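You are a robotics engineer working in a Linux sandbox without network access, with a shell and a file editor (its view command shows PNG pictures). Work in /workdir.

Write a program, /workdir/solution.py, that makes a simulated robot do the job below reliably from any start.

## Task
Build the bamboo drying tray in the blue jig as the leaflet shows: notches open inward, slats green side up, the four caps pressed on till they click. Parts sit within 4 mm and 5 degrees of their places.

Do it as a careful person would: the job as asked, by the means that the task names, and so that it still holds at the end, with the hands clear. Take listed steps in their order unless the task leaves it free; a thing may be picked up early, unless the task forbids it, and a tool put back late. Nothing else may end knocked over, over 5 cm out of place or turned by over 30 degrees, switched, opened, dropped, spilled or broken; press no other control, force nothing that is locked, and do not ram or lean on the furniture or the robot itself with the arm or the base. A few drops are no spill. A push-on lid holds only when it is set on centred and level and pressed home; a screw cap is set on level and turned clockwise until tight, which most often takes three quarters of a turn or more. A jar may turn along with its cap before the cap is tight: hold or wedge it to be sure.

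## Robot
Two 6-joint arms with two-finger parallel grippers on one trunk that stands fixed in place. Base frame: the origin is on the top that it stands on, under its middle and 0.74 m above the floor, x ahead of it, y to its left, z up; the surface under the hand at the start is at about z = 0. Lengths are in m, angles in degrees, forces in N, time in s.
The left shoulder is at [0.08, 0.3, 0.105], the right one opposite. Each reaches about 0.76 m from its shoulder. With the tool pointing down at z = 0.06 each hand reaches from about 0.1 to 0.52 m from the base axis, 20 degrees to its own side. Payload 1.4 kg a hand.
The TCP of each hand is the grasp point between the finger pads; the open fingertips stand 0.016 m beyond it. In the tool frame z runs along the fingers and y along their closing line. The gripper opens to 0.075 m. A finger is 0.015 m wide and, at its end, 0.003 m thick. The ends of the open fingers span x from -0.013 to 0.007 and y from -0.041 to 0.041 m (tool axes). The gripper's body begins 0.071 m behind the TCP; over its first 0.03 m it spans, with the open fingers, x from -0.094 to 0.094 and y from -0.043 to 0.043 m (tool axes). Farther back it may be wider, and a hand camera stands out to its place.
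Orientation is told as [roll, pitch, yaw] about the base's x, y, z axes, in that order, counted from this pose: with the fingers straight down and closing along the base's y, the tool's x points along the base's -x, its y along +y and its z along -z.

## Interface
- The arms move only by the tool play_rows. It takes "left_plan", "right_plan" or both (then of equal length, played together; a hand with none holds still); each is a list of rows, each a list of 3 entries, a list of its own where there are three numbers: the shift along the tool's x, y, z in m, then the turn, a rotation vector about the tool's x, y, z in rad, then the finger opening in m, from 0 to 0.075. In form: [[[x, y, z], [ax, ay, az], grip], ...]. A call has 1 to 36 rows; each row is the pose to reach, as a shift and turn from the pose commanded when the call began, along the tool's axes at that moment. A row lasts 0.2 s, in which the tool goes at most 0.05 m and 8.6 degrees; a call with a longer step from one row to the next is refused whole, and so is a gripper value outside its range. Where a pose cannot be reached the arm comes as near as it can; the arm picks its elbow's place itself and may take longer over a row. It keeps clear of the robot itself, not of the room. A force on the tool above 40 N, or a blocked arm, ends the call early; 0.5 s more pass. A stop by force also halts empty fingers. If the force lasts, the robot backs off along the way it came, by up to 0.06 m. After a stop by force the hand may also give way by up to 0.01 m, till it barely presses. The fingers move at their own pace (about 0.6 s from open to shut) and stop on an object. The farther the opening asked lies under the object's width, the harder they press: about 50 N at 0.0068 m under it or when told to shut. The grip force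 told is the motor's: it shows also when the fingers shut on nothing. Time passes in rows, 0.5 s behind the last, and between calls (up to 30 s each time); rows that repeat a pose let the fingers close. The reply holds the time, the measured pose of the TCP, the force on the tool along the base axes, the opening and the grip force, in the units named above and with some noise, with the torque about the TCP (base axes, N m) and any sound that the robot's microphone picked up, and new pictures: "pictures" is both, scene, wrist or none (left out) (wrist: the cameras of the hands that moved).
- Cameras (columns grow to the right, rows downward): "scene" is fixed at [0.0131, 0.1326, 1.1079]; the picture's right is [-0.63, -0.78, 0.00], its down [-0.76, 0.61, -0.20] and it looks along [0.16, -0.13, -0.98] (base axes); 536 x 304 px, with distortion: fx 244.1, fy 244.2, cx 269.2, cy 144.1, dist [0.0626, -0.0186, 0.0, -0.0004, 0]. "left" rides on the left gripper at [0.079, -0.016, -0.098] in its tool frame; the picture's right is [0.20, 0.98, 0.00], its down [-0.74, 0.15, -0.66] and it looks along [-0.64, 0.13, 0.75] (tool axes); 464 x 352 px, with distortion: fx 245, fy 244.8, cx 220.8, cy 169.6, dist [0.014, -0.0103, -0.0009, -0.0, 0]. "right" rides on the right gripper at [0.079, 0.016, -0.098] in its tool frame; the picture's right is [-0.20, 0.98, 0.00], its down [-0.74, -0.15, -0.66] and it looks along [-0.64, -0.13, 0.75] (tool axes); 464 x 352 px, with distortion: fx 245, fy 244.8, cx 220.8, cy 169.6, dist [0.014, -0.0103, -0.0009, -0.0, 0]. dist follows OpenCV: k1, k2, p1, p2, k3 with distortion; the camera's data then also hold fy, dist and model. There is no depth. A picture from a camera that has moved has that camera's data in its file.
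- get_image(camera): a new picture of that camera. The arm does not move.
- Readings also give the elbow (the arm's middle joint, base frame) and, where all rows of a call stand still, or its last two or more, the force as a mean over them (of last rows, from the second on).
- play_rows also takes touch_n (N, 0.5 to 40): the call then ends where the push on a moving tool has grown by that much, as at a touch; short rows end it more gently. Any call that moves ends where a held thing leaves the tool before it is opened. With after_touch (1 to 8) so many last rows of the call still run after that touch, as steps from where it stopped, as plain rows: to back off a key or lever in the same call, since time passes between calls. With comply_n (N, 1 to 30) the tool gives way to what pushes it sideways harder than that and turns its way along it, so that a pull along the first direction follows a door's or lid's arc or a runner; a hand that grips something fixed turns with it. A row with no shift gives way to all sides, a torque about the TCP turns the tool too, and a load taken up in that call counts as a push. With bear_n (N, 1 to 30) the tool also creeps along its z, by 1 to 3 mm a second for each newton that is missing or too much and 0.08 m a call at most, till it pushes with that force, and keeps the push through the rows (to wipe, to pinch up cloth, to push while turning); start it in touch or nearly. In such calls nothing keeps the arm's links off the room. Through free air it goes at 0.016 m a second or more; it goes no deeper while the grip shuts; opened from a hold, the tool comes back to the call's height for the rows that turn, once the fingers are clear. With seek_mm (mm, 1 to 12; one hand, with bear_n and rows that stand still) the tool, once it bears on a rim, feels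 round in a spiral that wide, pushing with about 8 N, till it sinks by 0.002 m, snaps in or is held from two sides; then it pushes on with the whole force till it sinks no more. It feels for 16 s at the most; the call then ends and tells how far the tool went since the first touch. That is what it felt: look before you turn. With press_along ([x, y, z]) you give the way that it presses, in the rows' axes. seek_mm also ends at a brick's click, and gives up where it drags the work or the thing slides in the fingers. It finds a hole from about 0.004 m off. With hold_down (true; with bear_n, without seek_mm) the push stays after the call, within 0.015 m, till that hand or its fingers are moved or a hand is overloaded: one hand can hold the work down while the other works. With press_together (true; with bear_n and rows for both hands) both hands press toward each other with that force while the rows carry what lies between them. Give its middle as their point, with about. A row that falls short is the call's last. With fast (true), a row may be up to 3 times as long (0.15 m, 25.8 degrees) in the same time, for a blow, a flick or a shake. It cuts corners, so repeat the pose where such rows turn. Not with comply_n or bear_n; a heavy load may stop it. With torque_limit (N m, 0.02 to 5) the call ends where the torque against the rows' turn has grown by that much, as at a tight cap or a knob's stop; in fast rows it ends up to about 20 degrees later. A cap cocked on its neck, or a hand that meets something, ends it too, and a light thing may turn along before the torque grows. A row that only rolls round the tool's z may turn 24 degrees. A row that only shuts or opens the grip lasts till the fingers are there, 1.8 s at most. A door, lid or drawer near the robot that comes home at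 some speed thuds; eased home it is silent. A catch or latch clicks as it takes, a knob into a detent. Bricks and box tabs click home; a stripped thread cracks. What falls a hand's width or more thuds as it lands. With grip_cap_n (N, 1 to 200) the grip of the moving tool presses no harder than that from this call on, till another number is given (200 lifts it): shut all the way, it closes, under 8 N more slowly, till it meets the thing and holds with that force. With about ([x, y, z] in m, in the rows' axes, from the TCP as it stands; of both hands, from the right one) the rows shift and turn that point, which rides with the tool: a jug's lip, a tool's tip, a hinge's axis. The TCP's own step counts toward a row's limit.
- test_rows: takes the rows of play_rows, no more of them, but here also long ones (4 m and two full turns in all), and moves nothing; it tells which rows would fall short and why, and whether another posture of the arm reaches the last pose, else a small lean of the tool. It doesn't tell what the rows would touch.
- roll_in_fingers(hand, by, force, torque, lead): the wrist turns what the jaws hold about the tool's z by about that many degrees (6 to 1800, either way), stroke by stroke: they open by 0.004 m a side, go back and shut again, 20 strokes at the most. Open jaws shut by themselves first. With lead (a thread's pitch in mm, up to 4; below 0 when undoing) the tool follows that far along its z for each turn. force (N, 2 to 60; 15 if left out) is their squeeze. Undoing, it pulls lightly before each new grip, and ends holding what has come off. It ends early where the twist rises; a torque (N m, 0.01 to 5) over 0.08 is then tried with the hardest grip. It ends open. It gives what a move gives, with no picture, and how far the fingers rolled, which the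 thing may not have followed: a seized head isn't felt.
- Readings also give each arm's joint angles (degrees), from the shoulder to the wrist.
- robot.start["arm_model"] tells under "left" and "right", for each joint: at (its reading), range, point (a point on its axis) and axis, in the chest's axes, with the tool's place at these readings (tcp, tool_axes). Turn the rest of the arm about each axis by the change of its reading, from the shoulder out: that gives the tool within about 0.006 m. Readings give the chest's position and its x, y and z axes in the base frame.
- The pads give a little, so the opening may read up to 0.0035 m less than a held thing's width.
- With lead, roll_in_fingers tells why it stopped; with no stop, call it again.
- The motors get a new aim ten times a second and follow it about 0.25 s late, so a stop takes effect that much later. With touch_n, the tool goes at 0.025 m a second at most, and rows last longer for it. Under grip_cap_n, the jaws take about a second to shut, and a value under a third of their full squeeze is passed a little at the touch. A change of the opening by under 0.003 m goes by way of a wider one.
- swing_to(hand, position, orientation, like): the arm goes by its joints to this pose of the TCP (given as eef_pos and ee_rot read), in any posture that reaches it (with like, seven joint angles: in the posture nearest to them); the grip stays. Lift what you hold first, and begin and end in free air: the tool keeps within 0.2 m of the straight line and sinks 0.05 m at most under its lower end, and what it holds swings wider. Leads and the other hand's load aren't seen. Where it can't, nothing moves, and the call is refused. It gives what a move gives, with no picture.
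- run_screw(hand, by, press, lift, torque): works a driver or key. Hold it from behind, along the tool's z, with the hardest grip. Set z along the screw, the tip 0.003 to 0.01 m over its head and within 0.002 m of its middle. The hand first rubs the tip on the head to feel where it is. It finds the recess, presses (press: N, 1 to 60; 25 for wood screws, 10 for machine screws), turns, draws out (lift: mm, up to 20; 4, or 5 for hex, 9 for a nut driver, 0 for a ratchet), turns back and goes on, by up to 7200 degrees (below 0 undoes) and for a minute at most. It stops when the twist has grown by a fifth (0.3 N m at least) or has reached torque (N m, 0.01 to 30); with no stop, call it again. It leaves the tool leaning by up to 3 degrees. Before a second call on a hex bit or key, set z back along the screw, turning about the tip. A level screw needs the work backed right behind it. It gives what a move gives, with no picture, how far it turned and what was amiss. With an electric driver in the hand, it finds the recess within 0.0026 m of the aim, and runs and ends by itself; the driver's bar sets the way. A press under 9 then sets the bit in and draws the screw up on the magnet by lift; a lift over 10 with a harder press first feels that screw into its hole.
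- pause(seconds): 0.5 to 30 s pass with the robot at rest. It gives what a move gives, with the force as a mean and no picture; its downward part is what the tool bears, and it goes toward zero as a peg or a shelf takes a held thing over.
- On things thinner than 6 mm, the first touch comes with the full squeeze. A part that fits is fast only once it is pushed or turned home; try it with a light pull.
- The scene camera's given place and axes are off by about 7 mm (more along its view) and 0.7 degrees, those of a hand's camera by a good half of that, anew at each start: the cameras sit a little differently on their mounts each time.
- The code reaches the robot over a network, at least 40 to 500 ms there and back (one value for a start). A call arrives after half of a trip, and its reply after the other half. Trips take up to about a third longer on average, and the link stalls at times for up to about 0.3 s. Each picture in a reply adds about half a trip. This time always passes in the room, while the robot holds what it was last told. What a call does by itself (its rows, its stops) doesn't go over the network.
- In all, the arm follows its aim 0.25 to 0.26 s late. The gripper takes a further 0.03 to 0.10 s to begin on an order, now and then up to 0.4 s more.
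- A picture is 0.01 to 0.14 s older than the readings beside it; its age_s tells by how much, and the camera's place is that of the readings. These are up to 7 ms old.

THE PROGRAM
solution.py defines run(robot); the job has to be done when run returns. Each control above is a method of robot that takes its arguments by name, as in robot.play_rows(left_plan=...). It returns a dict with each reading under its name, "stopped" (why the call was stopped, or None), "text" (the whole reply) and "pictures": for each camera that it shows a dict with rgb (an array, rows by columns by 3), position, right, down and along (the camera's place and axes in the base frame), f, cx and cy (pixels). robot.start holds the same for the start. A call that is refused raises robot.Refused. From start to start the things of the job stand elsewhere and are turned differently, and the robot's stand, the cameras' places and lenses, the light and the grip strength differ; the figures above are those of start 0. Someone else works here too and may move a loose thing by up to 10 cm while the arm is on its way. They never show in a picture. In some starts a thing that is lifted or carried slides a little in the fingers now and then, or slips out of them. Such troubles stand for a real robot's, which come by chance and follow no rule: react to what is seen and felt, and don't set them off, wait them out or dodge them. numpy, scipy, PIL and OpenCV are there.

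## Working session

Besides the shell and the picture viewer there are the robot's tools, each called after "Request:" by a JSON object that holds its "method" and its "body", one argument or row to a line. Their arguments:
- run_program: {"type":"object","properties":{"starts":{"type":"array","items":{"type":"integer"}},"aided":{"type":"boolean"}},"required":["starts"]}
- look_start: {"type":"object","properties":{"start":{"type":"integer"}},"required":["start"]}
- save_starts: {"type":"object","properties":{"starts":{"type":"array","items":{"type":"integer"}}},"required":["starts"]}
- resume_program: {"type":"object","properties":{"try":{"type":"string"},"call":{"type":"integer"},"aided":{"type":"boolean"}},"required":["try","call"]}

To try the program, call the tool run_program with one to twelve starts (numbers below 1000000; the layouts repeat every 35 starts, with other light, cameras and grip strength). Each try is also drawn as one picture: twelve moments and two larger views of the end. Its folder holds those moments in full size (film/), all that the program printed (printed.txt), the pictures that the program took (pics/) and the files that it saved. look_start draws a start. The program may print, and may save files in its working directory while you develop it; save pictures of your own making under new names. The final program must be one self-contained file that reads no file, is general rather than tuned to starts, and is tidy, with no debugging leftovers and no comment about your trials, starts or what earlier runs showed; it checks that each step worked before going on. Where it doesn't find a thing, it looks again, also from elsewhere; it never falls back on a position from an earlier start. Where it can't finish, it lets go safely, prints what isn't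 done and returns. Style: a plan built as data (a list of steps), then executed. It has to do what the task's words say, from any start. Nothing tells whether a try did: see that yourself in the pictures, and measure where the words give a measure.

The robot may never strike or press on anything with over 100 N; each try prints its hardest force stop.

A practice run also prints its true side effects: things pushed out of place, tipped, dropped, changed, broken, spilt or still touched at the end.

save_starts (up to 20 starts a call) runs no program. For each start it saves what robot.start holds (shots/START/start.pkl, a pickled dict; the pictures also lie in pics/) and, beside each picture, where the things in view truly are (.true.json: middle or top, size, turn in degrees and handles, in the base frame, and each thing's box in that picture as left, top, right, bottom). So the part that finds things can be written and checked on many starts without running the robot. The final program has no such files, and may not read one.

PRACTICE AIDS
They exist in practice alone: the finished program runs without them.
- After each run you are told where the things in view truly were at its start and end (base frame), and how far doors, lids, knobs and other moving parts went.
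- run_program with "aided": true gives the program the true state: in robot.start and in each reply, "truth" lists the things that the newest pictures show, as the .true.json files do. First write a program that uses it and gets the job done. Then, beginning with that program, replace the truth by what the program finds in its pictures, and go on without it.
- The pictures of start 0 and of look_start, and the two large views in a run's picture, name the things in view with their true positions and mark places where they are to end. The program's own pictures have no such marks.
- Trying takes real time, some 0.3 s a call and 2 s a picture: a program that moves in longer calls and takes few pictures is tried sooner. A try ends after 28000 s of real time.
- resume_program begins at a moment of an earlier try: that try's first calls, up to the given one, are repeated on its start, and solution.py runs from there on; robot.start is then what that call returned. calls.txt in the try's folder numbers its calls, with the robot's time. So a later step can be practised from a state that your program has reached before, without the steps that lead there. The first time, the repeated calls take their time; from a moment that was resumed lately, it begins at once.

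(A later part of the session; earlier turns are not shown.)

```bash
cd /workdir; cat src/h_eyes.py
```

```text
# ---------------------------------------------------------------- looking

SEEN = 0.42
VIEWS = np.array([flat(0, 0, swing * DEG) @ flat(radius, 0, roll * DEG, z) @ tilted(tilt * DEG)
                  for swing, radius, roll, (tilt, z) in
                  product(range(-96, 97, 8), np.arange(0.18, 0.55, 0.06), range(-105, 106, 35),
                          ((0, 0.11), (15, 0.17), (20, 0.11), (28, 0.22)))])


@dataclass
class Shot:
    hand: Hand
    reply: dict
    picture: Picture
    clear: np.ndarray

    def sharpness(self, points):
        return sharpness(self.picture, self.clear, self.picture.pose, points)[0]


class Eyes:
    """Finds the jig and the parts, and keeps their poses up to date."""

    def __init__(self, robot):
        self.robot, self.belief = robot, Belief(robot.start, flat(-0.3, 0.1, 0))
        self.foreign, self.bare = np.zeros(CELLS, np.float32), np.zeros(CELLS, np.uint8)
        self.hands = {side: Hand(robot, self.belief, side, self.foreign) for side in SHOULDER}
        self.lenses, self.clear, self.chance = {}, {}, np.random.default_rng(0)
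        # Where lost parts may lie, and where parts were looked for in vain: forms with poses.
        self.hints, self.ghosts = [], []

    def use(self, side):
        for other in self.hands.values():
            if other.side != side:
                other.park()
        return self.hands[side]

    def picture(self, hand):
        pictures = hand.reply.get("pictures") or {}
        if hand.side not in pictures:
            pictures = self.robot.get_image(camera=hand.side)["pictures"]
        return Picture(pictures[hand.side])

    def look(self, hand, part, guesses, enough=SEEN):
        """Corrects the state from the hand's picture if it shows the part near one of these poses, each with its doubt."""
        picture, fits = self.picture(hand), []
        for T, doubt in guesses:
            with self.belief.supposing():
                part.anchor = T
                part.loosen(doubt)
                fit = self.belief.fit(hand.arm, picture)
            fits.append((fit.score(part) - 0.1 * bool(fits), fit, T))
            if fits[0][0] > 0.65:
                break
        _, fit, T = max(fits, key=lambda row: row[0])
        log("   look %.2f" % fit.overall, [round(float(row[1].score(part)), 2) for row in fits], fit.scores.get(part, (0, 0))[1], "shows %.2f" % picture.shows(picture.bodies, self.belief.parts.index(part)))
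        if fit.overall < SEEN or fit.score(part) < enough:
            return False
        part.anchor = T
        self.belief.accept(fit)
        return True

    def spot(self, hand, part, size):
        """Whether the picture shows a part that lies free about where it is thought to."""
        return self.look(hand, part, [(part.pose, part.form.doubt_at(part.pose, each)) for each in (size, 9 * MM)])

    def tell_ends(self, hand, part):
        """Turns a part round in the belief, if its two ends differ and the picture fits that better."""
        if len(part.form.likes) == 1:
            picture, scores = self.picture(hand), []
            for T in (part.pose, part.pose @ HALF_TURN):
                with self.belief.supposing():
                    part.put(T, part.form.doubt_at(T, 2 * MM))
                    scores.append(self.belief.fit(hand.arm, picture).score(part))
            log("   ends", np.round(scores, 2))
            if scores[1] > scores[0] + 0.04:
                part.put(T, part.form.doubt_at(T, 2 * MM))

    def calibrate(self):
        """Learns from the fingers how each camera sits, and draws the arms back."""
        for side, hand in self.hands.items():
            if side not in self.clear:
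                self.belief.accept(self.belief.fit(hand.arm, self.picture(hand), fingers=True))
                hand.grip = 0.0
                inward = hand.aim + [-np.sign(SHOULDER[side][1]) * 8 * DEG, -4 * DEG, 0, 0, 0, 0]
                hand.go([inward, PARKED, PARKED, PARKED], picture=True)
                hand.parked = True
                picture = self.lenses[side] = self.picture(hand)
                picture.pose = hand.arm.camera(self.belief.state.mean)[0]
                self.clear[side] = past_fingers(picture, hand.arm.bodies(hand.tool))

    def scene_chart(self):
        for hand in self.hands.values():
            hand.park()
        picture, chart = Picture(self.robot.get_image(camera="scene")["pictures"]["scene"]), Chart()
        picture.pose = self.belief.arms["right"].base_pose() @ picture.pose
        chart.add(picture, past_robot(picture, self.belief.arms.values()))
        return chart

    def hand_chart(self):
        self.foreign[:] = self.scene_chart().foreign()
        return self.chart(self.tour(self.table_points((0, 0), 0.4), 8, 0.2))

    def chart(self, shots, level=0.0):
        chart = Chart(level)
        for shot in shots:
            with self.belief.recalling(shot.hand.arm, shot.reply):
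                shot.picture.pose = shot.hand.arm.camera(self.belief.state.mean)[0]
            chart.add(shot.picture, shot.clear)
        return chart

    def viewpoints(self, points, sides=SHOULDER):
        """All safe poses to look from, with their cameras' places and how sharply each shows these points."""
        room, views, cameras, sharp = Room(self.belief), [], [], []
        for side in sides:
            hand = self.hands[side]
            tools = hand.arm.base_pose() @ pose(SHOULDER[side] * [1, 1, 0]) @ VIEWS
            tools = tools[(hand.arm.joints(tools)[1] > 2 * DEG) & (room.gap(tools, BODY_POINTS) > 0.03)
                          & (risk(self.foreign, tools) == 0)]
            camera = tools @ inverse(hand.tool) @ hand.arm.camera(self.belief.state.mean)[0]
            views += [(side, T) for T in tools]
            cameras.append(camera[:, :3, 3])
            sharp += [sharpness(self.lenses[side], self.clear[side], some, points)[0].astype(np.float32)
                      for some in np.array_split(camera, 30)]
        return views, np.vstack(cameras), np.vstack(sharp)

    def best_views(self, views, worth, count):
        """The worthiest views, unlike each other."""
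        tools = np.array([T for _, T in views])
        for _ in range(count):
            side, T = views[worth.argmax()]
            worth = worth * (1 - 0.8 * np.exp(-(((tools - T)[:, :3] * [1, 1, 1, 10]) ** 2).sum((1, 2))))
            yield side, T

    def shoot(self, side, T):
        hand = self.use(side)
        here = hand.arm.tool_at(hand.aim)
        if hand.grip > 0 and hand.aloft(here)[2, 3] > here[2, 3] + 5 * MM:
            hand.glide(hand.aloft(here))
        hand.grip = 0.0
        hand.travel(T, picture=True)
        picture = self.picture(hand)
        picture.pose = hand.arm.camera(self.belief.state.mean)[0]
        return Shot(hand, hand.reply, picture, self.clear[side] & past_robot(picture, self.belief.arms.values(), hand.arm))

    def learn(self, shot, part=None, enough=0.55):
        """Corrects the state from a shot, if that fits well enough."""
        with self.belief.recalling(shot.hand.arm, shot.reply):
            fit = self.belief.fit(shot.hand.arm, shot.picture)
            if fit.score(part) > enough:
                self.belief.accept(fit)
        return fit

    def find_jig(self, chart):
        """Sets the frame on the jig, roughly from a chart and then exactly from each hand."""
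        found = chart.find(UPRIGHT["jig"])
        if not found:
            raise Trouble("the jig is not to be seen")
        # The jig looks the same both ways round; take the way that faces ahead.
        frame = found[0] if found[0][0, 0] > 0 else found[0] @ HALF_TURN
        for arm in self.belief.arms.values():
            arm.anchor = inverse(frame) @ arm.anchor
        self.foreign[:] = self.scene_chart().foreign()
        shots = []
        for side in self.hands:
            views, _, sharp = self.viewpoints(UPRIGHT["jig"].shape.samples[::40, :3], [side])
            tries = (self.shoot(*view) for view in self.best_views(views, np.minimum(sharp, 0.5).sum(1), 7))
            good = list(islice((shot for shot in tries if self.learn(shot).overall > 0.55), 3))
            if len(good) < 2:
                raise Trouble(f"the {side} camera does not find the jig")
            shots += good
        return shots

    def in_play(self, points):
        """Whether a part could lie at these points."""
        reach = np.min([np.linalg.norm(points - hand.foot, axis=-1) for hand in self.hands.values()], 0)
        ahead = points[..., 0] > self.hands["left"].foot[0] - 0.1
        return (reach < 0.76) & ahead & (np.abs(points[..., 1]) < 0.47) & (self.foreign[cells_of(points)] == 0)

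    def table_points(self, centre, radius):
        points = GRID[::12, ::12].reshape(-1, 3)
        return points[self.in_play(points) & (np.linalg.norm(points[:, :2] - centre, axis=1) < radius)]

    def tour(self, points, count, enough, shots=()):
        """Takes so many more shots, chosen to show all these points sharply, and each from several sides."""
        views, _, sharp = self.viewpoints(points)
        sharp = np.clip(sharp - 0.2, 0, enough) * self.chance.uniform(0.85, 1, (len(views), 1)).astype(np.float32)
        seen, tools, chosen = np.zeros(len(points), np.float32), np.array([T for _, T in views]), []
        for shot in shots:
            seen = np.maximum(seen, np.clip(shot.sharpness(points) - 0.2, 0, enough))
        fresh = np.ones(len(views))
        for _ in range(count):
            best = ((np.maximum(sharp - seen, 0) + 0.03 * sharp).sum(1) * fresh).argmax()
            chosen.append(views[best])
            seen = np.maximum(seen, sharp[best])
            fresh *= 1 - 0.8 * np.exp(-(((tools - tools[best])[:, :3] * [1, 1, 1, 8]) ** 2).sum((1, 2)))
        chosen.sort(key=lambda view: (self.hands[view[0]].parked, view[0], self.hands[view[0]].arm.joints(view[1])[0][0]))
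        shots = list(shots)
        for view in chosen:
            shots.append(self.shoot(*view))
            self.learn(shots[-1])
        return shots

    def survey(self, centre=(0, 0), radius=1.0, shots=(), untouched=False):
        """Looks over the table round a point and finds the parts that are missing; untouched ones lie upright on it."""
        shots = self.tour(self.table_points(centre, radius), round(4 + 12 * radius), 0.3 if radius > 0.3 else 0.6, shots)
        charts = [self.chart(shots, level) for level in ([0] if untouched else [0, 0.022, 0.044])]
        for kinds in (("slat", "rail", "batten", "strip"), ("cap",)):
            forms = [form for kind in kinds if self.belief.missing(kind) for form in FORMS[kind]
                     if not (untouched and form.tipped)]
            guesses = [guess for form, chart in product(forms, charts) for guess in self.guesses(form, chart, centre, radius)]
            self.identify(guesses + [hint for hint in self.hints if hint[0] in forms], shots)
        for shot in shots:
            self.learn(shot, enough=0.5)
        self.bare[:] = np.where(charts[0].sharp > 0.2, charts[0].bare(), self.bare)
        return charts[0]

    def guesses(self, form, chart, centre, radius):
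        """The poses, on the table or on what stands there, in which a chart may show a part of this form."""
        room = Room(self.belief)
        places = [T for T in chart.find(form, self.belief.parts, centre, radius) if self.in_play(T[:3, 3])]
        places = places[:len(self.belief.missing(form.kind)) + 4]
        places += [T for T in (room.resting(form, T) for T in places) if T[2, 3] > MM]
        return [(form, T @ way) for T in places if abs(T[2, 3] + form.height - CHART_HEIGHT - chart.level) < 0.014
                for way in ([np.eye(4), HALF_TURN] if len(form.likes) == 1 else [np.eye(4)])]

    def identify(self, guesses, shots):
        """Tries these forms and poses against the pictures, and keeps what fits best."""
        trials = []
        for form, T in guesses:
            rating, T = self.trial(self.belief.missing(form.kind)[0], form, T, shots)
            in_vain = sum(ghost is form and np.linalg.norm((T - there)[:3, 3]) < 0.01 for ghost, there in self.ghosts)
            trials.append((rating - 0.15 * in_vain - 0.03 * form.tipped - 0.03 * (T[2, 3] > MM), form, T))
        for rating, form, T in sorted(trials, key=lambda trial: -trial[0]):
            core = form.underside(-4 * MM, -4 * MM) * [0.8, 1, 1] + (min(form.height, 0.016) - 3 * MM) * UP
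            log("  trial", form.kind, FORMS[form.kind].index(form), round(rating, 2), T[:3, 3].round(3), round(yaw_of(T) / DEG), len(self.belief.missing(form.kind)))
            if rating > SEEN and self.belief.missing(form.kind) and Room(self.belief).clearance(T[None], core)[0] > 0:
                self.belief.missing(form.kind)[0].put(T, form.doubt_at(T, 3 * MM), form=form)
                log("  FOUND")

    def trial(self, part, form, T, shots):
        """How well the part, put about here, fits the pictures that show the place best; and where it then lies."""
        points, ratings = apply(T, form.underside()), [(0, 4)]
        with self.belief.supposing():
            part.put(T, form.doubt_at(T, 6 * MM), form=form)
            for shot in sorted(shots, key=lambda shot: -np.sqrt(shot.sharpness(points)).sum())[:3]:
                score, count = self.learn(shot, part, SEEN).scores.get(part, (0, 0))
                if count:
                    share = shot.picture.shows(shot.picture.bodies, self.belief.parts.index(part))
                    ratings.append((score * min(share / 0.7, 1) + 0.2 * (share - 1), count))
                if count > 40 and max(ratings)[0] < 0.1:
                    break
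                part.loosen(form.lying(1.5 * MM))
            T = part.pose
        rating, count = np.array(ratings).T
        return np.average(rating, weights=count), T

    def search(self):
        """Looks for the parts that were lost from sight, in ever wider circles round where they may be."""
        while self.hints:
            form, T = self.hints[0]
            for radius in (0.17, 0.3, 1.0):
                if self.belief.missing(form.kind) and len(self.table_points(T[:2, 3], radius)):
                    self.survey(T[:2, 3], radius)
            self.hints = [hint for hint in self.hints if hint[0].kind != form.kind]

    def side_views(self, hand, part):
        """Poses from which this hand's camera sees the part from its side, where a raised end shows."""
        points = apply(part.pose, part.form.ends + part.form.height * UP)
        views, cameras, sharp = self.viewpoints(np.vstack([points, points.mean(0) + 0.02 * UP]), [hand.side])
        rays = points[None] - cameras[:, None]
        oblique = np.abs(rays @ part.pose[:3, 1]) / np.linalg.norm(rays, axis=2)
        way = np.linalg.norm((np.array([T for _, T in views]) - hand.tool)[:, :3] * [1, 1, 1, 4], axis=(1, 2))
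        worth = (sharp.min(1) + 0.05 * sharp.mean(1)) * (0.1 + np.minimum(oblique, 0.55).min(1)) / (4 + way)
        return self.best_views(views, worth, 2)
```

```bash
cd /workdir; cat src/f_room.py
```

```text
# ---------------------------------------------------------------- room for the hands

def finger_points():
    """Points on a finger's lower end, y from its jaw outward."""
    points = []
    for z in np.array([14.9, 12, 9, 5, 0, -6, -12]) * MM:
        x0, x1, inner, outer = (np.interp(-z, -FINGER[:, 0], FINGER[:, k]) for k in range(1, 5))
        points += [(x, y, z) for x in np.linspace(x0, x1, int((x1 - x0) / (4 * MM)) + 2) for y in (inner, outer)]
    return np.array(points)


def body_points():
    """Points on the rest of the hand: the camera, the fingers' roots, the palm and the wrist."""
    camera = product((0.068, 0.09), (-0.03, -0.015, 0, 0.015, 0.03), (-0.09, -0.11))
    roots = [(x, s * (0.015 + np.interp(-z, -FINGER[:, 0], FINGER[:, 4])), z) for z in (-0.025, -0.04, -0.055)
             for x in np.linspace(np.interp(-z, -FINGER[:, 0], FINGER[:, 1]), 0.006, 6) for s in (-1, 0, 1)]
    palm = product(np.linspace(-0.094, 0.006, 8), np.linspace(-0.043, 0.043, 7), [-0.066])
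    wrist = product((-0.08, -0.044, -0.01), (-0.035, 0, 0.035), (-0.13, -0.2))
    return np.array([*camera, *roots, *palm, (0.01, 0, -0.11), (0.025, 0, -0.11), (0.045, 0, -0.11), *wrist])


FINGER_POINTS, BODY_POINTS = finger_points(), body_points()
BODY_CORNERS = BODY_POINTS[ConvexHull(BODY_POINTS).vertices]
FEET = [(lathe(0, [(0.045, 0), (0.045, 0.16)], HAND), foot * [1, 1, 0]) for foot in SHOULDER.values()]
FEET += [(lathe(0, [(0.06, 0), (0.06, 0.7)], HAND), TRUNK[0])]


def jaw_points(opening):
    return np.vstack([(FINGER_POINTS + [0, opening / 2, 0]) * [1, s, 1] for s in (1, -1)])


class Room:
    """The robot's feet and the parts that lie about, but for one or only one: as solids, and as heights."""

    def __init__(self, belief, without=None, only=None):
        base = belief.arms["right"].base_pose()
        parts = [part for part in ([only] if only else belief.parts) if part is not without and not part.holder]
        placed = [(solid, part.pose) for part in parts for solid in part.form.shape.solids]
        placed += [(solid, base @ pose(foot)) for solid, foot in FEET]
        self.solids = [(apply(T, solid.corners), solid.bounds @ inverse(T)) for solid, T in placed]
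        self.height = np.zeros(CELLS, np.float32)
        for corners, _ in sorted(self.solids, key=lambda solid: solid[0][:, 2].max()):
            cover(self.height, corners, float(corners[:, 2].max()))
        self.wide = grown(self.height, 8 * MM)

    def gap(self, poses, points):
        """The least height of these points over what lies under them or close beside."""
        world = apply(poses, points)
        return (world[..., 2] - self.wide[cells_of(world)]).min(-1)

    def clearance(self, poses, points, enough=0.01):
        """The least distance of these points from any solid; below zero inside one."""
        world = apply(poses, points)
        least, low, high = np.full(len(world), enough), world.min(1) - enough, world.max(1) + enough
        for corners, planes in self.solids:
            near = ((corners.max(0) > low) & (corners.min(0) < high)).all(1)
            if near.any():
                least[near] = np.minimum(least[near], (world[near] @ planes[:, :3].T + planes[:, 3]).max(-1).min(-1))
        return least

    def resting(self, form, T):
        """How a part comes to rest if it is let down over this place."""
        T, half = levelled(T, 0), form.length / 2 - 3 * MM
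        along, slopes = np.linspace(-half, half, 60), np.linspace(-0.4, 0.4, 161) * (form.kind != "cap")
        heights = self.height[cells_of(apply(T, along[:, None] * [1, 0, 0]))]
        middles = (heights - slopes[:, None] * along).max(1) + 1e-4 * np.abs(slopes)
        return raised(T, middles.min()) @ pose(axes=turn((0, -np.arctan(slopes[middles.argmin()]), 0)))


def risk(foreign, poses, points=BODY_CORNERS):
    """How deep these points may reach into foreign things, with a margin."""
    world = apply(poses, points)
    height = foreign[cells_of(world)]
    return ((height > 0) * np.maximum(height + 0.02 - world[..., 2], 0)).max(-1)


# ---------------------------------------------------------------- choosing grasps

OPEN = 0.075
NEVER, RELAY_COST, DRAG_COST = 1000.0, 3.0, 9.0
PAD = np.array([0.0005, 0, 0.009])
TIP_HEIGHT = {"batten": 3 * MM, "rail": 2.5 * MM, "slat": 2 * MM, "strip": 2 * MM, "cap": 4 * MM}


def tilted(tilt):
    """Tool axes with the camera looking along +x and the fingers leaning that way."""
    return pose(axes=turn((0, -tilt, 0)) @ TOOL_DOWN)


def pivot(degrees):
    """A turn about the pads, in the tool's frame."""
    return about(PAD, (0, degrees * DEG, 0))


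@cache
class Grasps:
    """The ways to hold a part of some form, as poses of the tool in the part's frame."""

    def __init__(self, form):
        half, rows = form.length / 2, []
        behind, tilts = [half], [-15, 0, 10, 20, 28, 36, 42, 47, 51]
        if form.kind == "cap":
            tilts += [54] + [-25, -35] * form.tipped
        else:
            behind = np.r_[0.011, np.arange(0.02, half + 0.001, 0.0175), half + 0.02, 2 * half - 0.03]
        for tilt, back, way in product(tilts, behind, form.likes if form.round else (np.eye(4), HALF_TURN)):
            axes = tilted(tilt * DEG)
            height = max(TIP_HEIGHT[form.kind] - apply(axes, FINGER_POINTS)[:, 2].min(),
                         3 * MM - apply(axes, BODY_POINTS)[:, 2].min())
            tool = pose((back - half - apply(axes, [PAD])[0, 0], 0, height)) @ axes
            # The camera should see the part's near end while the part is fitted.
            end = inverse(tool) @ [-half, 0, form.height, 1]
            hidden = np.arctan2(0.079 - end[0], end[2] + 0.098) < 9 * DEG
            carry = 0.3 * (abs(back - half) / 0.06) ** 2 + ((tilt - 18) / 45) ** 2 + (back < 0.02 < half)
            fitting = 2.5 * hidden + (max(tilt - 25, 0) / 10) ** 2 + (max(10 - tilt, 0) / 20) ** 2
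            rows.append((way @ tool, apply(way, [[back - half, 0, 0]])[0], carry, fitting + 3 * (back < 0.03 < half)))
        self.tools, self.points, self.carry, self.fitting = (np.array(column) for column in zip(*rows))


@dataclass
class Move:
    """What is done with a part at one go: "fit", "lay", "tip" or "hand over" after a grasp; "drag" or "push" without."""
    way: str
    cost: float
    part: Part
    side: str
    tool: np.ndarray
    opening: float = 0.0
    target: np.ndarray = None


class Planner:
    """Finds the cheapest way to bring a part to its place, by way of resting places if need be."""

    def __init__(self, belief, foreign, bare, part):
        self.arms, self.foreign, self.bare = list(belief.arms.values()), foreign, bare
        self.part, self.form, self.grasps = part, part.form, Grasps(part.form)
        self.room, self.own = Room(belief, without=part), Room(belief, only=part)

    def reach_costs(self, tools):
        """For each arm and each pose of the tool: how awkward it is to get there."""
        costs = np.full((len(self.arms), *tools.shape[:-2]), 2 * NEVER)
        for cost, arm in zip(costs, self.arms):
            room = arm.joints(tools)[1] / DEG
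            able = room > 2
            chosen = tools[able]
            above = arm.joints(raised(chosen, 0.04))[1] / DEG
            gap = self.room.gap(chosen, BODY_CORNERS)
            cost[able] = (np.maximum(1 - room[able] / 12, 0) ** 2 * 2 + np.clip(1 - above / 4, 0, 3) * 0.3
                          + np.clip(1 - gap / 0.015, 0, 1) ** 2 * 3 + NEVER * (gap < MM) + 100 * risk(self.foreign, chosen))
        return costs

    def crowding(self, tools):
        """How tight it is round the fingers, with the least opening that suits and takes in nothing else."""
        openings = np.minimum(self.form.width + np.array([2, 4, 6, 9, 13, 20, 30, 42, 60]) * MM, OPEN)
        own, others = (np.array([room.clearance(tools, jaw_points(opening), 6 * MM) for opening in openings])
                       for room in (self.own, self.room))
        gaps = np.minimum(own, np.minimum.accumulate(others))
        gap, body = gaps.max(0), np.minimum(self.own.gap(tools, BODY_POINTS), self.room.gap(tools, BODY_POINTS))
        cost = 6 * (1 - gap / (6 * MM)) ** 4 + 3 * np.maximum(1 - body / 0.012, 0) ** 2
        return cost + NEVER * ((gap < -MM) | (body < 0)), openings[gaps.argmax(0)]

    @cached_property
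    def starts(self):
        """For each arm and grasp: its cost, the angle by which the part swings as the jaws shut, and their opening."""
        grasps, T = self.grasps, self.part.pose
        best = np.full((len(self.arms), len(grasps.tools)), NEVER)
        swings, openings = np.zeros(best.shape), np.zeros(best.shape)
        for swing in np.array([0] if self.form.kind == "cap" else [0, -15, 15, -30, 30, -45, 45]) * DEG:
            swung, halfway = (np.array([T @ about(point, angle * UP) for point in grasps.points]) for angle in (swing, swing / 2))
            tools = swung @ grasps.tools
            cost = self.reach_costs(tools) + grasps.carry + (2.5 + abs(swing) / (20 * DEG)) * (swing != 0)
            for failed in self.part.failed:
                cost += 4 * np.exp(-(np.linalg.norm((tools - failed)[:, :3] * [2, 2, 2, 50], axis=(1, 2))) ** 2)
            able = (cost < best).any(0)
            if not able.any():
                continue
            crowding, opening = np.zeros((2, len(tools)))
            crowding[able], opening[able] = self.crowding(tools[able])
            if swing:
                outline = self.form.underside() + 5 * MM * UP
                for poses in (swung[able], halfway[able]):
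                    crowding[able] += 4 * ((self.room.clearance(poses, outline) < MM) | (risk(self.foreign, poses, outline) > 0))
            better = (cost + crowding < best) & able
            best, swings, openings = (np.where(better, new, old) for new, old in
                                      ((cost + crowding, best), (swing, swings), (opening, openings)))
        return best, swings, openings

    def goal_costs(self, goals):
        """For each arm, each of these poses and each grasp: the cost of fitting the part there."""
        tools = goals[:, None] @ self.grasps.tools
        costs = self.reach_costs(tools) + self.grasps.fitting
        able = (costs < NEVER).any(0)
        if able.any():
            fingers = self.room.clearance(tools[able], jaw_points(self.form.width + 6 * MM))
            costs[:, able] += NEVER * (fingers < MM) + 3 * np.maximum(1 - self.room.gap(tools[able], BODY_POINTS) / 0.012, 0) ** 2
        return costs

    def resting_places(self):
        """Poses on the table or on the jig where the part can lie with room round it, and how doubtful each is."""
        chance = np.random.default_rng(len(self.part.failed))
        spots = np.array([flat(*row) for row in chance.uniform([-0.2, -0.4, -np.pi], [0.27, 0.38, np.pi], (12000, 3))])
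        cells = cells_of(apply(spots, self.form.underside(0.015, 0.022)))
        level = spots[:, 2, 3] = self.room.height[cells].max(1)
        middle = np.abs(apply(spots, self.form.corners() * [0.5, 1, 0])[..., :2]) < [0.09, 0.11]
        on_jig = (np.abs(level - JIG_TOP) < 0.1 * MM) & middle.all((1, 2))
        unknown = np.where(on_jig, 0, 1 - self.bare[cells].mean(1))
        doubt = 3 * (unknown > 0) + 30 * unknown + NEVER * (~on_jig & (level > 0) | (self.foreign[cells].max(1) > 0))
        best = np.argsort(doubt, kind="stable")[:900]
        return spots[best], doubt[best]

    def move(self, way, onward, targets=None):
        """The cheapest grasp, given what each arm and grasp costs from there on and where it brings the part."""
        costs, swings, openings = self.starts
        arm, k = at = np.unravel_index((costs + onward).argmin(), costs.shape)
        tool = about(self.grasps.points[k], swings[at] * UP) @ self.grasps.tools[k]
        return Move(np.broadcast_to(way, costs.shape)[at], (costs + onward)[at], self.part, self.arms[arm].side, tool,
                    openings[at], None if targets is None else targets[at])

    def move_to(self, goals):
        """The first move on the way to any of these poses."""
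        if self.form.tipped:
            return self.tip() if self.form.kind == "cap" else self.hand_over()
        costs = self.goal_costs(goals)
        onward, targets, ways = costs.min(1), goals[costs.argmin(1)], np.full(costs[:, 0].shape, "fit")
        if (self.starts[0] + onward).min() > RELAY_COST + 1.5 and self.starts[0].min() < NEVER:
            spots, doubt = self.resting_places()
            rest = self.reach_costs(spots[:, None] @ self.grasps.tools)
            for _ in range(2):
                from_spot = (rest + (onward + self.grasps.carry)[:, None]).min((0, 2)) + doubt + RELAY_COST
                by_spot = rest + from_spot[:, None]
                better = by_spot.min(1) < onward
                onward, ways[better], targets[better] = np.minimum(onward, by_spot.min(1)), "lay", spots[by_spot.argmin(1)[better]]
        return self.move(ways, onward, targets)

    def aside(self, goals):
        """Where to lay down the part that is held, to take it again; and the pivot that the hand needs for that."""
        spots, doubt = self.resting_places()
        onward = np.zeros((2, 1)) if self.form.tipped else self.goal_costs(goals).min(1)
        rest = self.reach_costs(spots[:, None] @ self.grasps.tools) + self.grasps.carry
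        doubt += np.minimum((rest + onward[:, None]).min((0, 2)), rest.min((0, 2)) + 2 * RELAY_COST)
        doubt += 3 * np.linalg.norm(spots[:, :3, 3] - self.part.pose[:3, 3], axis=1)
        leans = np.array([0, -8, 8, -16, 16, -28, 28])
        tools = spots[:, None] @ inverse(self.part.own_pose()) @ np.array([pivot(lean) for lean in leans])
        costs = self.reach_costs(tools)[self.arms.index(self.part.holder)] + doubt[:, None] + np.abs(leans) / 2
        spot, lean = np.unravel_index(costs.argmin(), costs.shape)
        return spots[spot], leans[lean]

    def tip(self):
        """The move that sets a cap down pitched so far that it falls on its next face."""
        spots, doubt = self.resting_places()
        pitched = pose(axes=turn((0, -75 * DEG, 0)))
        targets = spots[:, None] @ raised(pitched, -apply(pitched, self.form.corners())[:, 2].min())
        costs = self.reach_costs(targets @ self.grasps.tools) + (doubt + 5 * np.linalg.norm(spots[:, :2, 3], axis=1))[:, None]
        return self.move("tip", costs.min(1), targets[costs.argmin(1), 0])

    def meeting(self, giver, held):
        """How the other hand takes the part over so that it holds it upright: the cost, the giver's pose, the grasp."""
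        upright, held = UPRIGHT[self.form.kind], held @ self.form.upright
        grasps, first = Grasps(upright), self.arms.index(giver)
        theirs = np.vstack([jaw_points(upright.width), jaw_points(upright.width + 0.03), BODY_POINTS])
        mine = cKDTree(np.vstack([jaw_points(self.form.width), jaw_points(self.form.width + 0.02), BODY_POINTS]))
        apart = mine.query(apply(held @ grasps.tools, theirs))[0].min(1)
        rows = np.random.default_rng(0).uniform([0.24, -0.05, 0.16, -180, -15, -180], [0.4, 0.05, 0.22, 180, 15, 180], (5000, 6))
        places = np.tile(np.eye(4), (len(rows), 1, 1))
        places[:, :3, 3], places[:, :3, :3] = rows[:, :3], Rotation.from_euler("xyz", rows[:, 3:], degrees=True).as_matrix()

        def cost(number, tools):
            """Each hand should point toward the other's side."""
            inward = -np.sign(SHOULDER[self.arms[number].side][1]) * tools[..., 1, 2]
            return self.reach_costs(giver.base_pose() @ tools)[number] + 20 * np.maximum(0.6 - inward, 0)

        giving = cost(first, places @ inverse(held))
        best = np.argsort(giving)[:300]
        costs = (giving[best, None] + cost(1 - first, places[best, None] @ grasps.tools) + grasps.carry
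                 + 8 * np.maximum(1 - apart / 0.03, 0) ** 2 + NEVER * (apart < 0.01))
        place, k = np.unravel_index(costs.argmin(), costs.shape)
        return costs.min(), giver.base_pose() @ places[best[place]] @ inverse(held), grasps.tools[k]

    def hand_over(self):
        """The move that takes a tipped part so that the other hand can take it over."""
        costs = self.starts[0]
        onward = np.full(costs.shape, NEVER)
        for arm, k in zip(*np.unravel_index(np.argsort(costs, axis=None)[:24], costs.shape)):
            if costs[arm, k] < (costs + onward).min() - 1:
                onward[arm, k] = self.meeting(self.arms[arm], inverse(self.grasps.tools[k]))[0]
        return self.move("hand over", onward)

    def push(self):
        """The move that sets the shut fingertips on the part."""
        tools = raised(self.grasps.tools, self.form.height - TIP_HEIGHT[self.form.kind])
        costs = self.reach_costs(self.part.pose @ tools) + 5 * self.grasps.carry
        costs += NEVER * (self.room.clearance(self.part.pose @ tools, jaw_points(0)) < 0)
        arm, k = at = np.unravel_index(costs.argmin(), costs.shape)
        return Move("push", costs[at], self.part, self.arms[arm].side, tools[k])

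    def drag(self):
        """The move that draws the part out of a tight spot, under the shut fingertips."""
        move, T, outline = self.push(), self.part.pose, self.form.underside() + 5 * MM * UP
        ways = 0.03 * UPRIGHT["cap"].likes[:, :3, 0]
        room = sum(self.room.clearance(np.array([pose(share * way) @ T for way in ways]), outline, 0.03) for share in (0.3, 0.6, 1))
        move.way, move.target = "drag", pose(ways[room.argmax()]) @ T
        return move
```

```bash
cd /workdir; cat src/d_belief.py; cat dev/harness.py dev/xcap.py dev/xcap_body.py dev/make.py dev/wrap.py
```

```text
# ---------------------------------------------------------------- what is known: arms and parts in one filter

def tool_reading(reply, side):
    axes = Rotation.from_euler("xyz", reply[side + "_ee_rot"], degrees=True).as_matrix() @ TOOL_DOWN
    return pose(reply[side + "_eef_pos"], axes)


class Filter:
    def __init__(self):
        self.mean, self.cov = np.zeros(0), np.zeros((0, 0))

    def add(self, cov, mean=0.0):
        at = np.arange(len(cov)) + len(self.mean)
        self.mean, self.cov = np.r_[self.mean, np.zeros(len(cov)) + mean], block_diag(self.cov, cov)
        return at

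    def loosen(self, at, cov):
        self.cov[np.ix_(at, at)] += cov

    def reset(self, at, cov):
        self.mean[at] = self.cov[at] = self.cov[:, at] = 0
        self.loosen(at, cov)


class ArmModel:
    """Where an arm's tool and camera truly are, given its readings."""
    PLAY = 0.11 * DEG

    def __init__(self, state, start, side, base):
        self.state, self.side, self.anchor = state, side, base
        self.reply, self.opening = start, start[side + "_gripper_width"]
        self.q = joints_for(side, tool_reading(start, side))[0]
        self.mount = inverse(tool_reading(start, side)) @ Picture(start["pictures"][side]).pose
        # The joints' zero errors are largely made up for in the usual posture.
        T, points, axes = forward(side, np.array([0, 25, 77, 78, 0, 0]) * DEG)
        tied = np.eye(12)
        tied[:3, 6:] = -base[:3, :3] @ np.cross(axes, T[:3, 3] - points).T
        doubt = spread(np.array([15, 15, 4]) * MM, np.array([0.5, 0.7, 1.5, 0.6, 0.8, 0.8, 2.7, 2.7, 2.2]) * DEG)
        self.base, self.zeros = np.split(state.add(tied @ doubt @ tied.T), 2)
        self.sag = state.add(spread(np.array([0, 1, 1, 2, 2, 0]) * DEG), np.array([0, 1, 1, 3.5, 1.5, 0]) * DEG)
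        self.play = state.add(spread([self.PLAY] * 6))
        self.seat = state.add(spread([4 * MM] * 3, [0.45 * DEG] * 3))

    def read(self, reply):
        self.reply, self.opening = reply, reply[self.side + "_gripper_width"]
        q = joints_for(self.side, tool_reading(reply, self.side))[0]
        travel, self.q, state = np.abs(q - self.q), q, self.state
        kept = np.exp(-travel / (1.5 * DEG))
        state.mean[self.play] *= kept
        state.cov[self.play] *= kept[:, None]
        state.cov[:, self.play] *= kept
        state.loosen(self.play, np.diag(self.PLAY ** 2 * (1 - kept ** 2)))
        state.loosen(self.zeros, np.diag((0.03 * DEG) ** 2 * travel))

    def levers(self, q):
        T, points, axes = forward(self.side, q)
        return -np.cross(axes, apply(T, [[0.035, 0, -0.11]]) - points)[:, 2]

    def joint_errors(self, q, x):
        return x[self.zeros] + x[self.play] + x[self.sag] * self.levers(q)

    def base_pose(self):
        return nudged(self.anchor, self.state.mean[self.base])

    def tool(self, x=None):
        """The tool's pose, and its twist for a change of each entry of the state."""
        x = self.state.mean if x is None else x
        base = nudged(self.anchor, x[self.base])
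        T, points, axes = forward(self.side, self.q + self.joint_errors(self.q, x))
        axes = axes @ base[:3, :3].T
        screws, change = np.c_[np.cross(apply(base, points), axes), axes].T, np.zeros((6, len(x)))
        change[:, self.base], change[:, self.sag] = twists(base[:3, 3]), screws * self.levers(self.q)
        change[:, self.zeros] = change[:, self.play] = screws
        return base @ T, change

    def camera(self, x):
        tool, change = self.tool(x)
        T = tool @ nudged(self.mount, x[self.seat])
        change[:, self.seat] = twists(T[:3, 3], tool[:3, :3])
        return T, change

    def joints(self, T):
        """The joint readings that put the tool at these poses, and the least room left to any limit."""
        T = inverse(self.base_pose()) @ T
        q, bent = joints_for(self.side, T)
        q = q - (self.joint_errors(q, self.state.mean) if q.ndim == 1 else self.state.mean[self.zeros])
        room = np.minimum(np.minimum(q - LIMITS[:, 0], LIMITS[:, 1] - q).min(-1), 4 * body_gap(self.side, q, T))
        return q, np.minimum(room, np.minimum(bent, q[..., 2] - BEND) - 10 * DEG)

    def tool_at(self, q):
        return self.base_pose() @ forward(self.side, q + self.joint_errors(q, self.state.mean))[0]

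    def bodies(self, tool):
        jaws = [tool @ pose((0, s * self.opening / 2, 0)) for s in (1, -1)]
        return [*zip(FINGERS[self.side], jaws), (PALM, tool)]


class Part:
    """A part's pose: in the jig's frame, or in the tool's frame while a hand holds it."""

    def __init__(self, state, kind):
        self.state, self.kind, self.at = state, kind, state.add(np.zeros((6, 6)))
        self.form, self.anchor, self.holder, self.slot = UPRIGHT[kind], None, None, None
        self.firm, self.held_up, self.failed = True, 0, []

    def put(self, T, doubt, holder=None, form=None):
        self.anchor, self.holder, self.form = T, holder, form or self.form
        self.state.reset(self.at, doubt)

    def forget(self):
        self.slot = None
        self.put(None, np.zeros((6, 6)))

    def loosen(self, doubt):
        self.state.loosen(self.at, doubt)

    def own_pose(self, x=None):
        return nudged(self.anchor, (self.state.mean if x is None else x)[self.at])

    def placed(self, x):
        frame, change = self.holder.tool(x) if self.holder else (np.eye(4), np.zeros((6, len(x))))
        T = frame @ self.own_pose(x)
        change[:, self.at] = twists(T[:3, 3], frame[:3, :3])
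        return T, change

    @property
    def pose(self):
        return self.placed(self.state.mean)[0]

    def miss(self, T):
        """How far each end is from where it would be in this pose."""
        return apply(self.pose, self.form.ends) - apply(T, self.form.ends)


@dataclass(eq=False)
class Fit:
    mean: np.ndarray
    cov: np.ndarray
    scores: dict
    overall: float

    def score(self, part):
        """The share of this part's edges that the picture shows."""
        score, count = self.scores.get(part, (0, 0))
        return score * count / (count + 2) if part else self.overall


class Belief:
    def __init__(self, start, base):
        self.state = Filter()
        self.arms = {side: ArmModel(self.state, start, side, base) for side in SHOULDER}
        self.stock = [Part(self.state, kind) for kind, count in COUNT.items() for _ in range(count)]
        self.stock[0].anchor = np.eye(4)

    @property
    def parts(self):
        """The parts whose places are known."""
        return [part for part in self.stock if part.anchor is not None]

    def missing(self, kind):
        return [part for part in self.stock if part.anchor is None and part.kind == kind]

    @contextmanager
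    def supposing(self):
        """What is assumed and learnt inside is forgotten afterwards."""
        mean, cov = self.state.mean.copy(), self.state.cov.copy()
        kept = [(part.anchor, part.form) for part in self.stock]
        yield
        self.state.mean, self.state.cov = mean, cov
        for part, (anchor, form) in zip(self.stock, kept):
            part.anchor, part.form = anchor, form

    @contextmanager
    def recalling(self, arm, reply):
        """Inside, the arm stands as it did at this reply."""
        now = arm.reply
        arm.read(reply)
        yield
        arm.read(now)

    def view(self, arm, picture, x):
        """Puts the camera where the state says; gives the bodies, and how each moves against the camera."""
        picture.pose, camera_change = arm.camera(x)
        rows = [(part.form.shape, *part.placed(x)) for part in self.parts]
        for each in [arm] + [part.holder for part in self.parts if part.holder not in (None, arm)]:
            tool, change = each.tool(x)
            rows += [(*body, change) for body in each.bodies(tool)]
        return [row[:2] for row in rows], np.array([row[2] for row in rows]) - camera_change

    def fit(self, arm, picture, fingers=False):
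        """Fits the state to a hand's picture, from coarse to fine.  Nothing is changed yet."""
        mean, cov, count = self.state.mean, self.state.cov, len(self.parts)
        wanted = (count, count + 1) if fingers else range(count)
        x, shrink = mean.copy(), 1.0
        bodies, changes = self.view(arm, picture, x)
        picture.balance(bodies)
        for _ in range(5):
            edges = Edges(picture, bodies, wanted)
            if len(edges.body) < 15:
                return Fit(mean, cov, {}, 0.0)
            moved, gain = edges.measure(bodies)
            relative = changes @ cov @ changes.transpose(0, 2, 1)
            doubt = np.sqrt(np.abs(np.einsum("ni,nij,nj->n", gain, relative[edges.body], gain)))
            widest = shrink * np.percentile(doubt, 97)
            edges.search(int(np.clip(2.5 * widest + 2, 3, 60)))
            members = edges.body == np.arange(len(bodies))[:, None]
            for _ in range(5):
                blur = np.hypot(shrink * doubt, 0.7)
                gap, weight = edges.match(moved, blur)
                scores = members @ weight / np.maximum(members.sum(1), 1)
                trust = np.clip((scores - 0.15) / 0.25, 0, 1) * 0.3 / np.sqrt(1 + members.sum(1) / 200)
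                weighted = gain * (weight * trust[edges.body] / blur ** 2)[:, None]
                info = (members @ (weighted[:, :, None] * gain[:, None]).reshape(-1, 36)).reshape(-1, 6, 6)
                stacked = changes.reshape(-1, len(x))
                info = stacked.T @ (info @ changes).reshape(-1, len(x))
                pull = stacked.T @ (members @ (weighted * gap[:, None])).ravel()
                after = np.linalg.solve(np.eye(len(x)) + cov @ info, cov)
                x = mean + after @ (pull + info @ (x - mean))
                bodies, changes = self.view(arm, picture, x)
                moved, gain = edges.measure(bodies)
                shrink *= 0.72
            if widest < 2.5:
                break
        weight = edges.match(moved, np.full(len(moved), 0.7))[1]
        picture.bodies, picture.edges = bodies, edges
        scores = {part: (weight[seen].mean(), seen.sum()) for part, seen in zip(self.parts, members) if seen.any()}
        return Fit(x, (after + after.T) / 2, scores, weight.mean())

    def accept(self, fit):
        self.state.mean, self.state.cov = fit.mean.copy(), fit.cov.copy()
        for part in self.parts:
            part.anchor = part.own_pose()
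            self.state.mean[part.at] = 0


"""dev harness: logs to log.txt, records calls, checkpoints before each step, resumes from them"""
import kin,core,shutil,pickle,glob,time,os,traceback,json
import numpy as np
def save(job,R,fn,core=core):
    ids={id(f):(k,i) for k,fs in core.FORMS.items() for i,f in enumerate(fs)};ids[id(R)]='R'
    shots,job.jig_shots=job.jig_shots,[]
    class P(pickle.Pickler):
        def persistent_id(s,o): return ids.get(id(o))
    P(open(fn,'wb')).dump(job);job.jig_shots=shots
def restore(R,fn,core=core):
    class U(pickle.Unpickler):
        def persistent_load(s,i): return R if i=='R' else core.FORMS[i[0]][i[1]]
    return U(open(fn,'rb')).load()
class Rec(kin.Rec):
    t=0;t0=time.time();limit=4600
    def __getattr__(s,name):
        g=kin.Rec.__getattr__(s,name)
        def h(**k):
            if time.time()-s.t0>s.limit: raise Exception('real time limit')
            r=g(**k);s.t=r.get('time_s',s.t);return r
        return h
def run(robot):
    cfg=json.load(open('/workdir/dev/cfg.json')) if os.path.exists('/workdir/dev/cfg.json') else {}
    shutil.copy('/workdir/dev/core.py','core_used.py');R=Rec(robot);R.limit=cfg.get('limit',4600);f=open('log.txt','w');t0=time.time()
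    def log(*w): print(f'{R.n:4d} {R.t:6.0f} {time.time()-t0:5.0f}|',*w,file=f,flush=True)
    def both(*w): log('PRINT',*w);print(*w)
    core.log=log;core.print=both;co=core.Job.carry_out
    def carry_out(job,step):
        k=core.make_plan().index(step)
        if k>=cfg.get('until',99): return False
        save(job,R,f'ckpt_{k:02d}_call{R.n}_t{R.t:.1f}.pkl');log('STEP',k,step);return co(job,step)
    core.Job.carry_out=carry_out
    try:
        job=None
        if R.start['time_s']>0:
            fn=glob.glob('/workdir/runs/'+cfg['ckpt'])[0];b=os.path.basename(fn).split('_')
            R.n=int(b[2][4:]);R.t=R.start['time_s'];job=restore(R,fn);log('resumed',fn)
        if cfg.get('hook'): __import__(cfg['hook']).install(core,R,cfg)
        if job: job.run(core.make_plan()[int(b[1]):])
        else: core.run(R)
    except Exception: log(traceback.format_exc());print(traceback.format_exc()[-200:])
    log('END');print('END calls',R.n,'sim',R.t,'real',round(time.time()-t0),'cpu',round(time.process_time()))
"""cap press experiments"""
import numpy as np
def install(C,R,cfg):
    MM=1e-3
    def tr(hand,tag):
        r=hand.reply;t=r.get('truth') or [];s=hand.side
        cap=[(o['centre'],o['tilt'],o['foot_top_z']) for o in t if 'cap' in o['name'] and o['centre'][2]>0.04]
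        st=[(o['tilt'],o['foot_top_z']) for o in t if 'strip' in o['name'] and o['centre'][0]>0.3]
        p=hand.load
        C.log('X',tag,'est',np.round(p.miss(hand.job.goals()[0])[0]/MM,1) if p else None,'tilt',np.round(p.pose[:2,2]/C.DEG,1) if p else None,'F',r[s+'_wrist_force'],'click',hand.clicked,cap,st)
    C.WAY_IN['cap']=[[(0,15,15)],[(0,cfg.get('to',6),cfg.get('to',6))]]
    def press(job,hand,part,forces):
        hand.job=job;goal=job.nearest_goal(part.pose)
        def aim(z,dx=0,dy=0): return C.pose((dx*MM,dy*MM,z*MM))@goal@C.inverse(part.own_pose())
        env=dict(C=C,R=R,job=job,hand=hand,part=part,aim=aim,tr=lambda t:tr(hand,t),np=np,MM=MM,cfg=cfg)
        exec(open('/workdir/dev/xcap_body.py').read(),env)
    C.Job.press=press
    def watch(job,hand,insist=False):
        job.feel(hand);p=hand.load;job.eyes.look(hand,p,[(p.own_pose(),C.CREEP)])
    C.Job.watch=watch
tr('start')
for dx,dy in ((0,0),(-0.6,0),(0,0.6),(0,-0.6),(0.6,0)):
    for z in np.arange(4,-4.1,-0.5):
        hand.settle(aim(z,dx,dy),shake=0.55);tr(f'{dx} {dy} z {z}')
        tilt=max(o['foot_top_z'][1] for o in hand.reply['truth'] if 'strip' in o['name'] and o['centre'][0]>0.3)
        if hand.clicked or tilt>0.061: break
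    if hand.clicked: break
    hand.settle(aim(6),shake=0.55);tr('back')
if hand.clicked:
    for z in (2,4,6,9,12,16,20,25,30):
        hand.settle(aim(z),shake=0.3);tr(f'pull {z}');C.log(hand.reply.get('heard'))
raise Exception('end')
import glob,sys,re
s=''.join(open(f).read() for f in sorted(glob.glob('/workdir/src/*.py'))).rstrip()+'\n'
open('/workdir/dev/core.py','w').write(s)
t=s.replace('def log(*words):\n    print(*words)\n\n\n','')
t=''.join(l for l in t.splitlines(True) if not l.lstrip().startswith('log('))
assert not re.search(r'(?<![.\w])log\(',t)
compile(t,'final','exec');open('/workdir/tmp/final.py','w').write(t)
open('/workdir/solution.py','w').write(t if sys.argv[1:]==['final'] else open('/workdir/dev/wrap.py').read())
import os;os.environ['OPENBLAS_NUM_THREADS']='1'
import sys; sys.path.insert(0,'/workdir/dev')
import harness
def run(robot): harness.run(robot)
```

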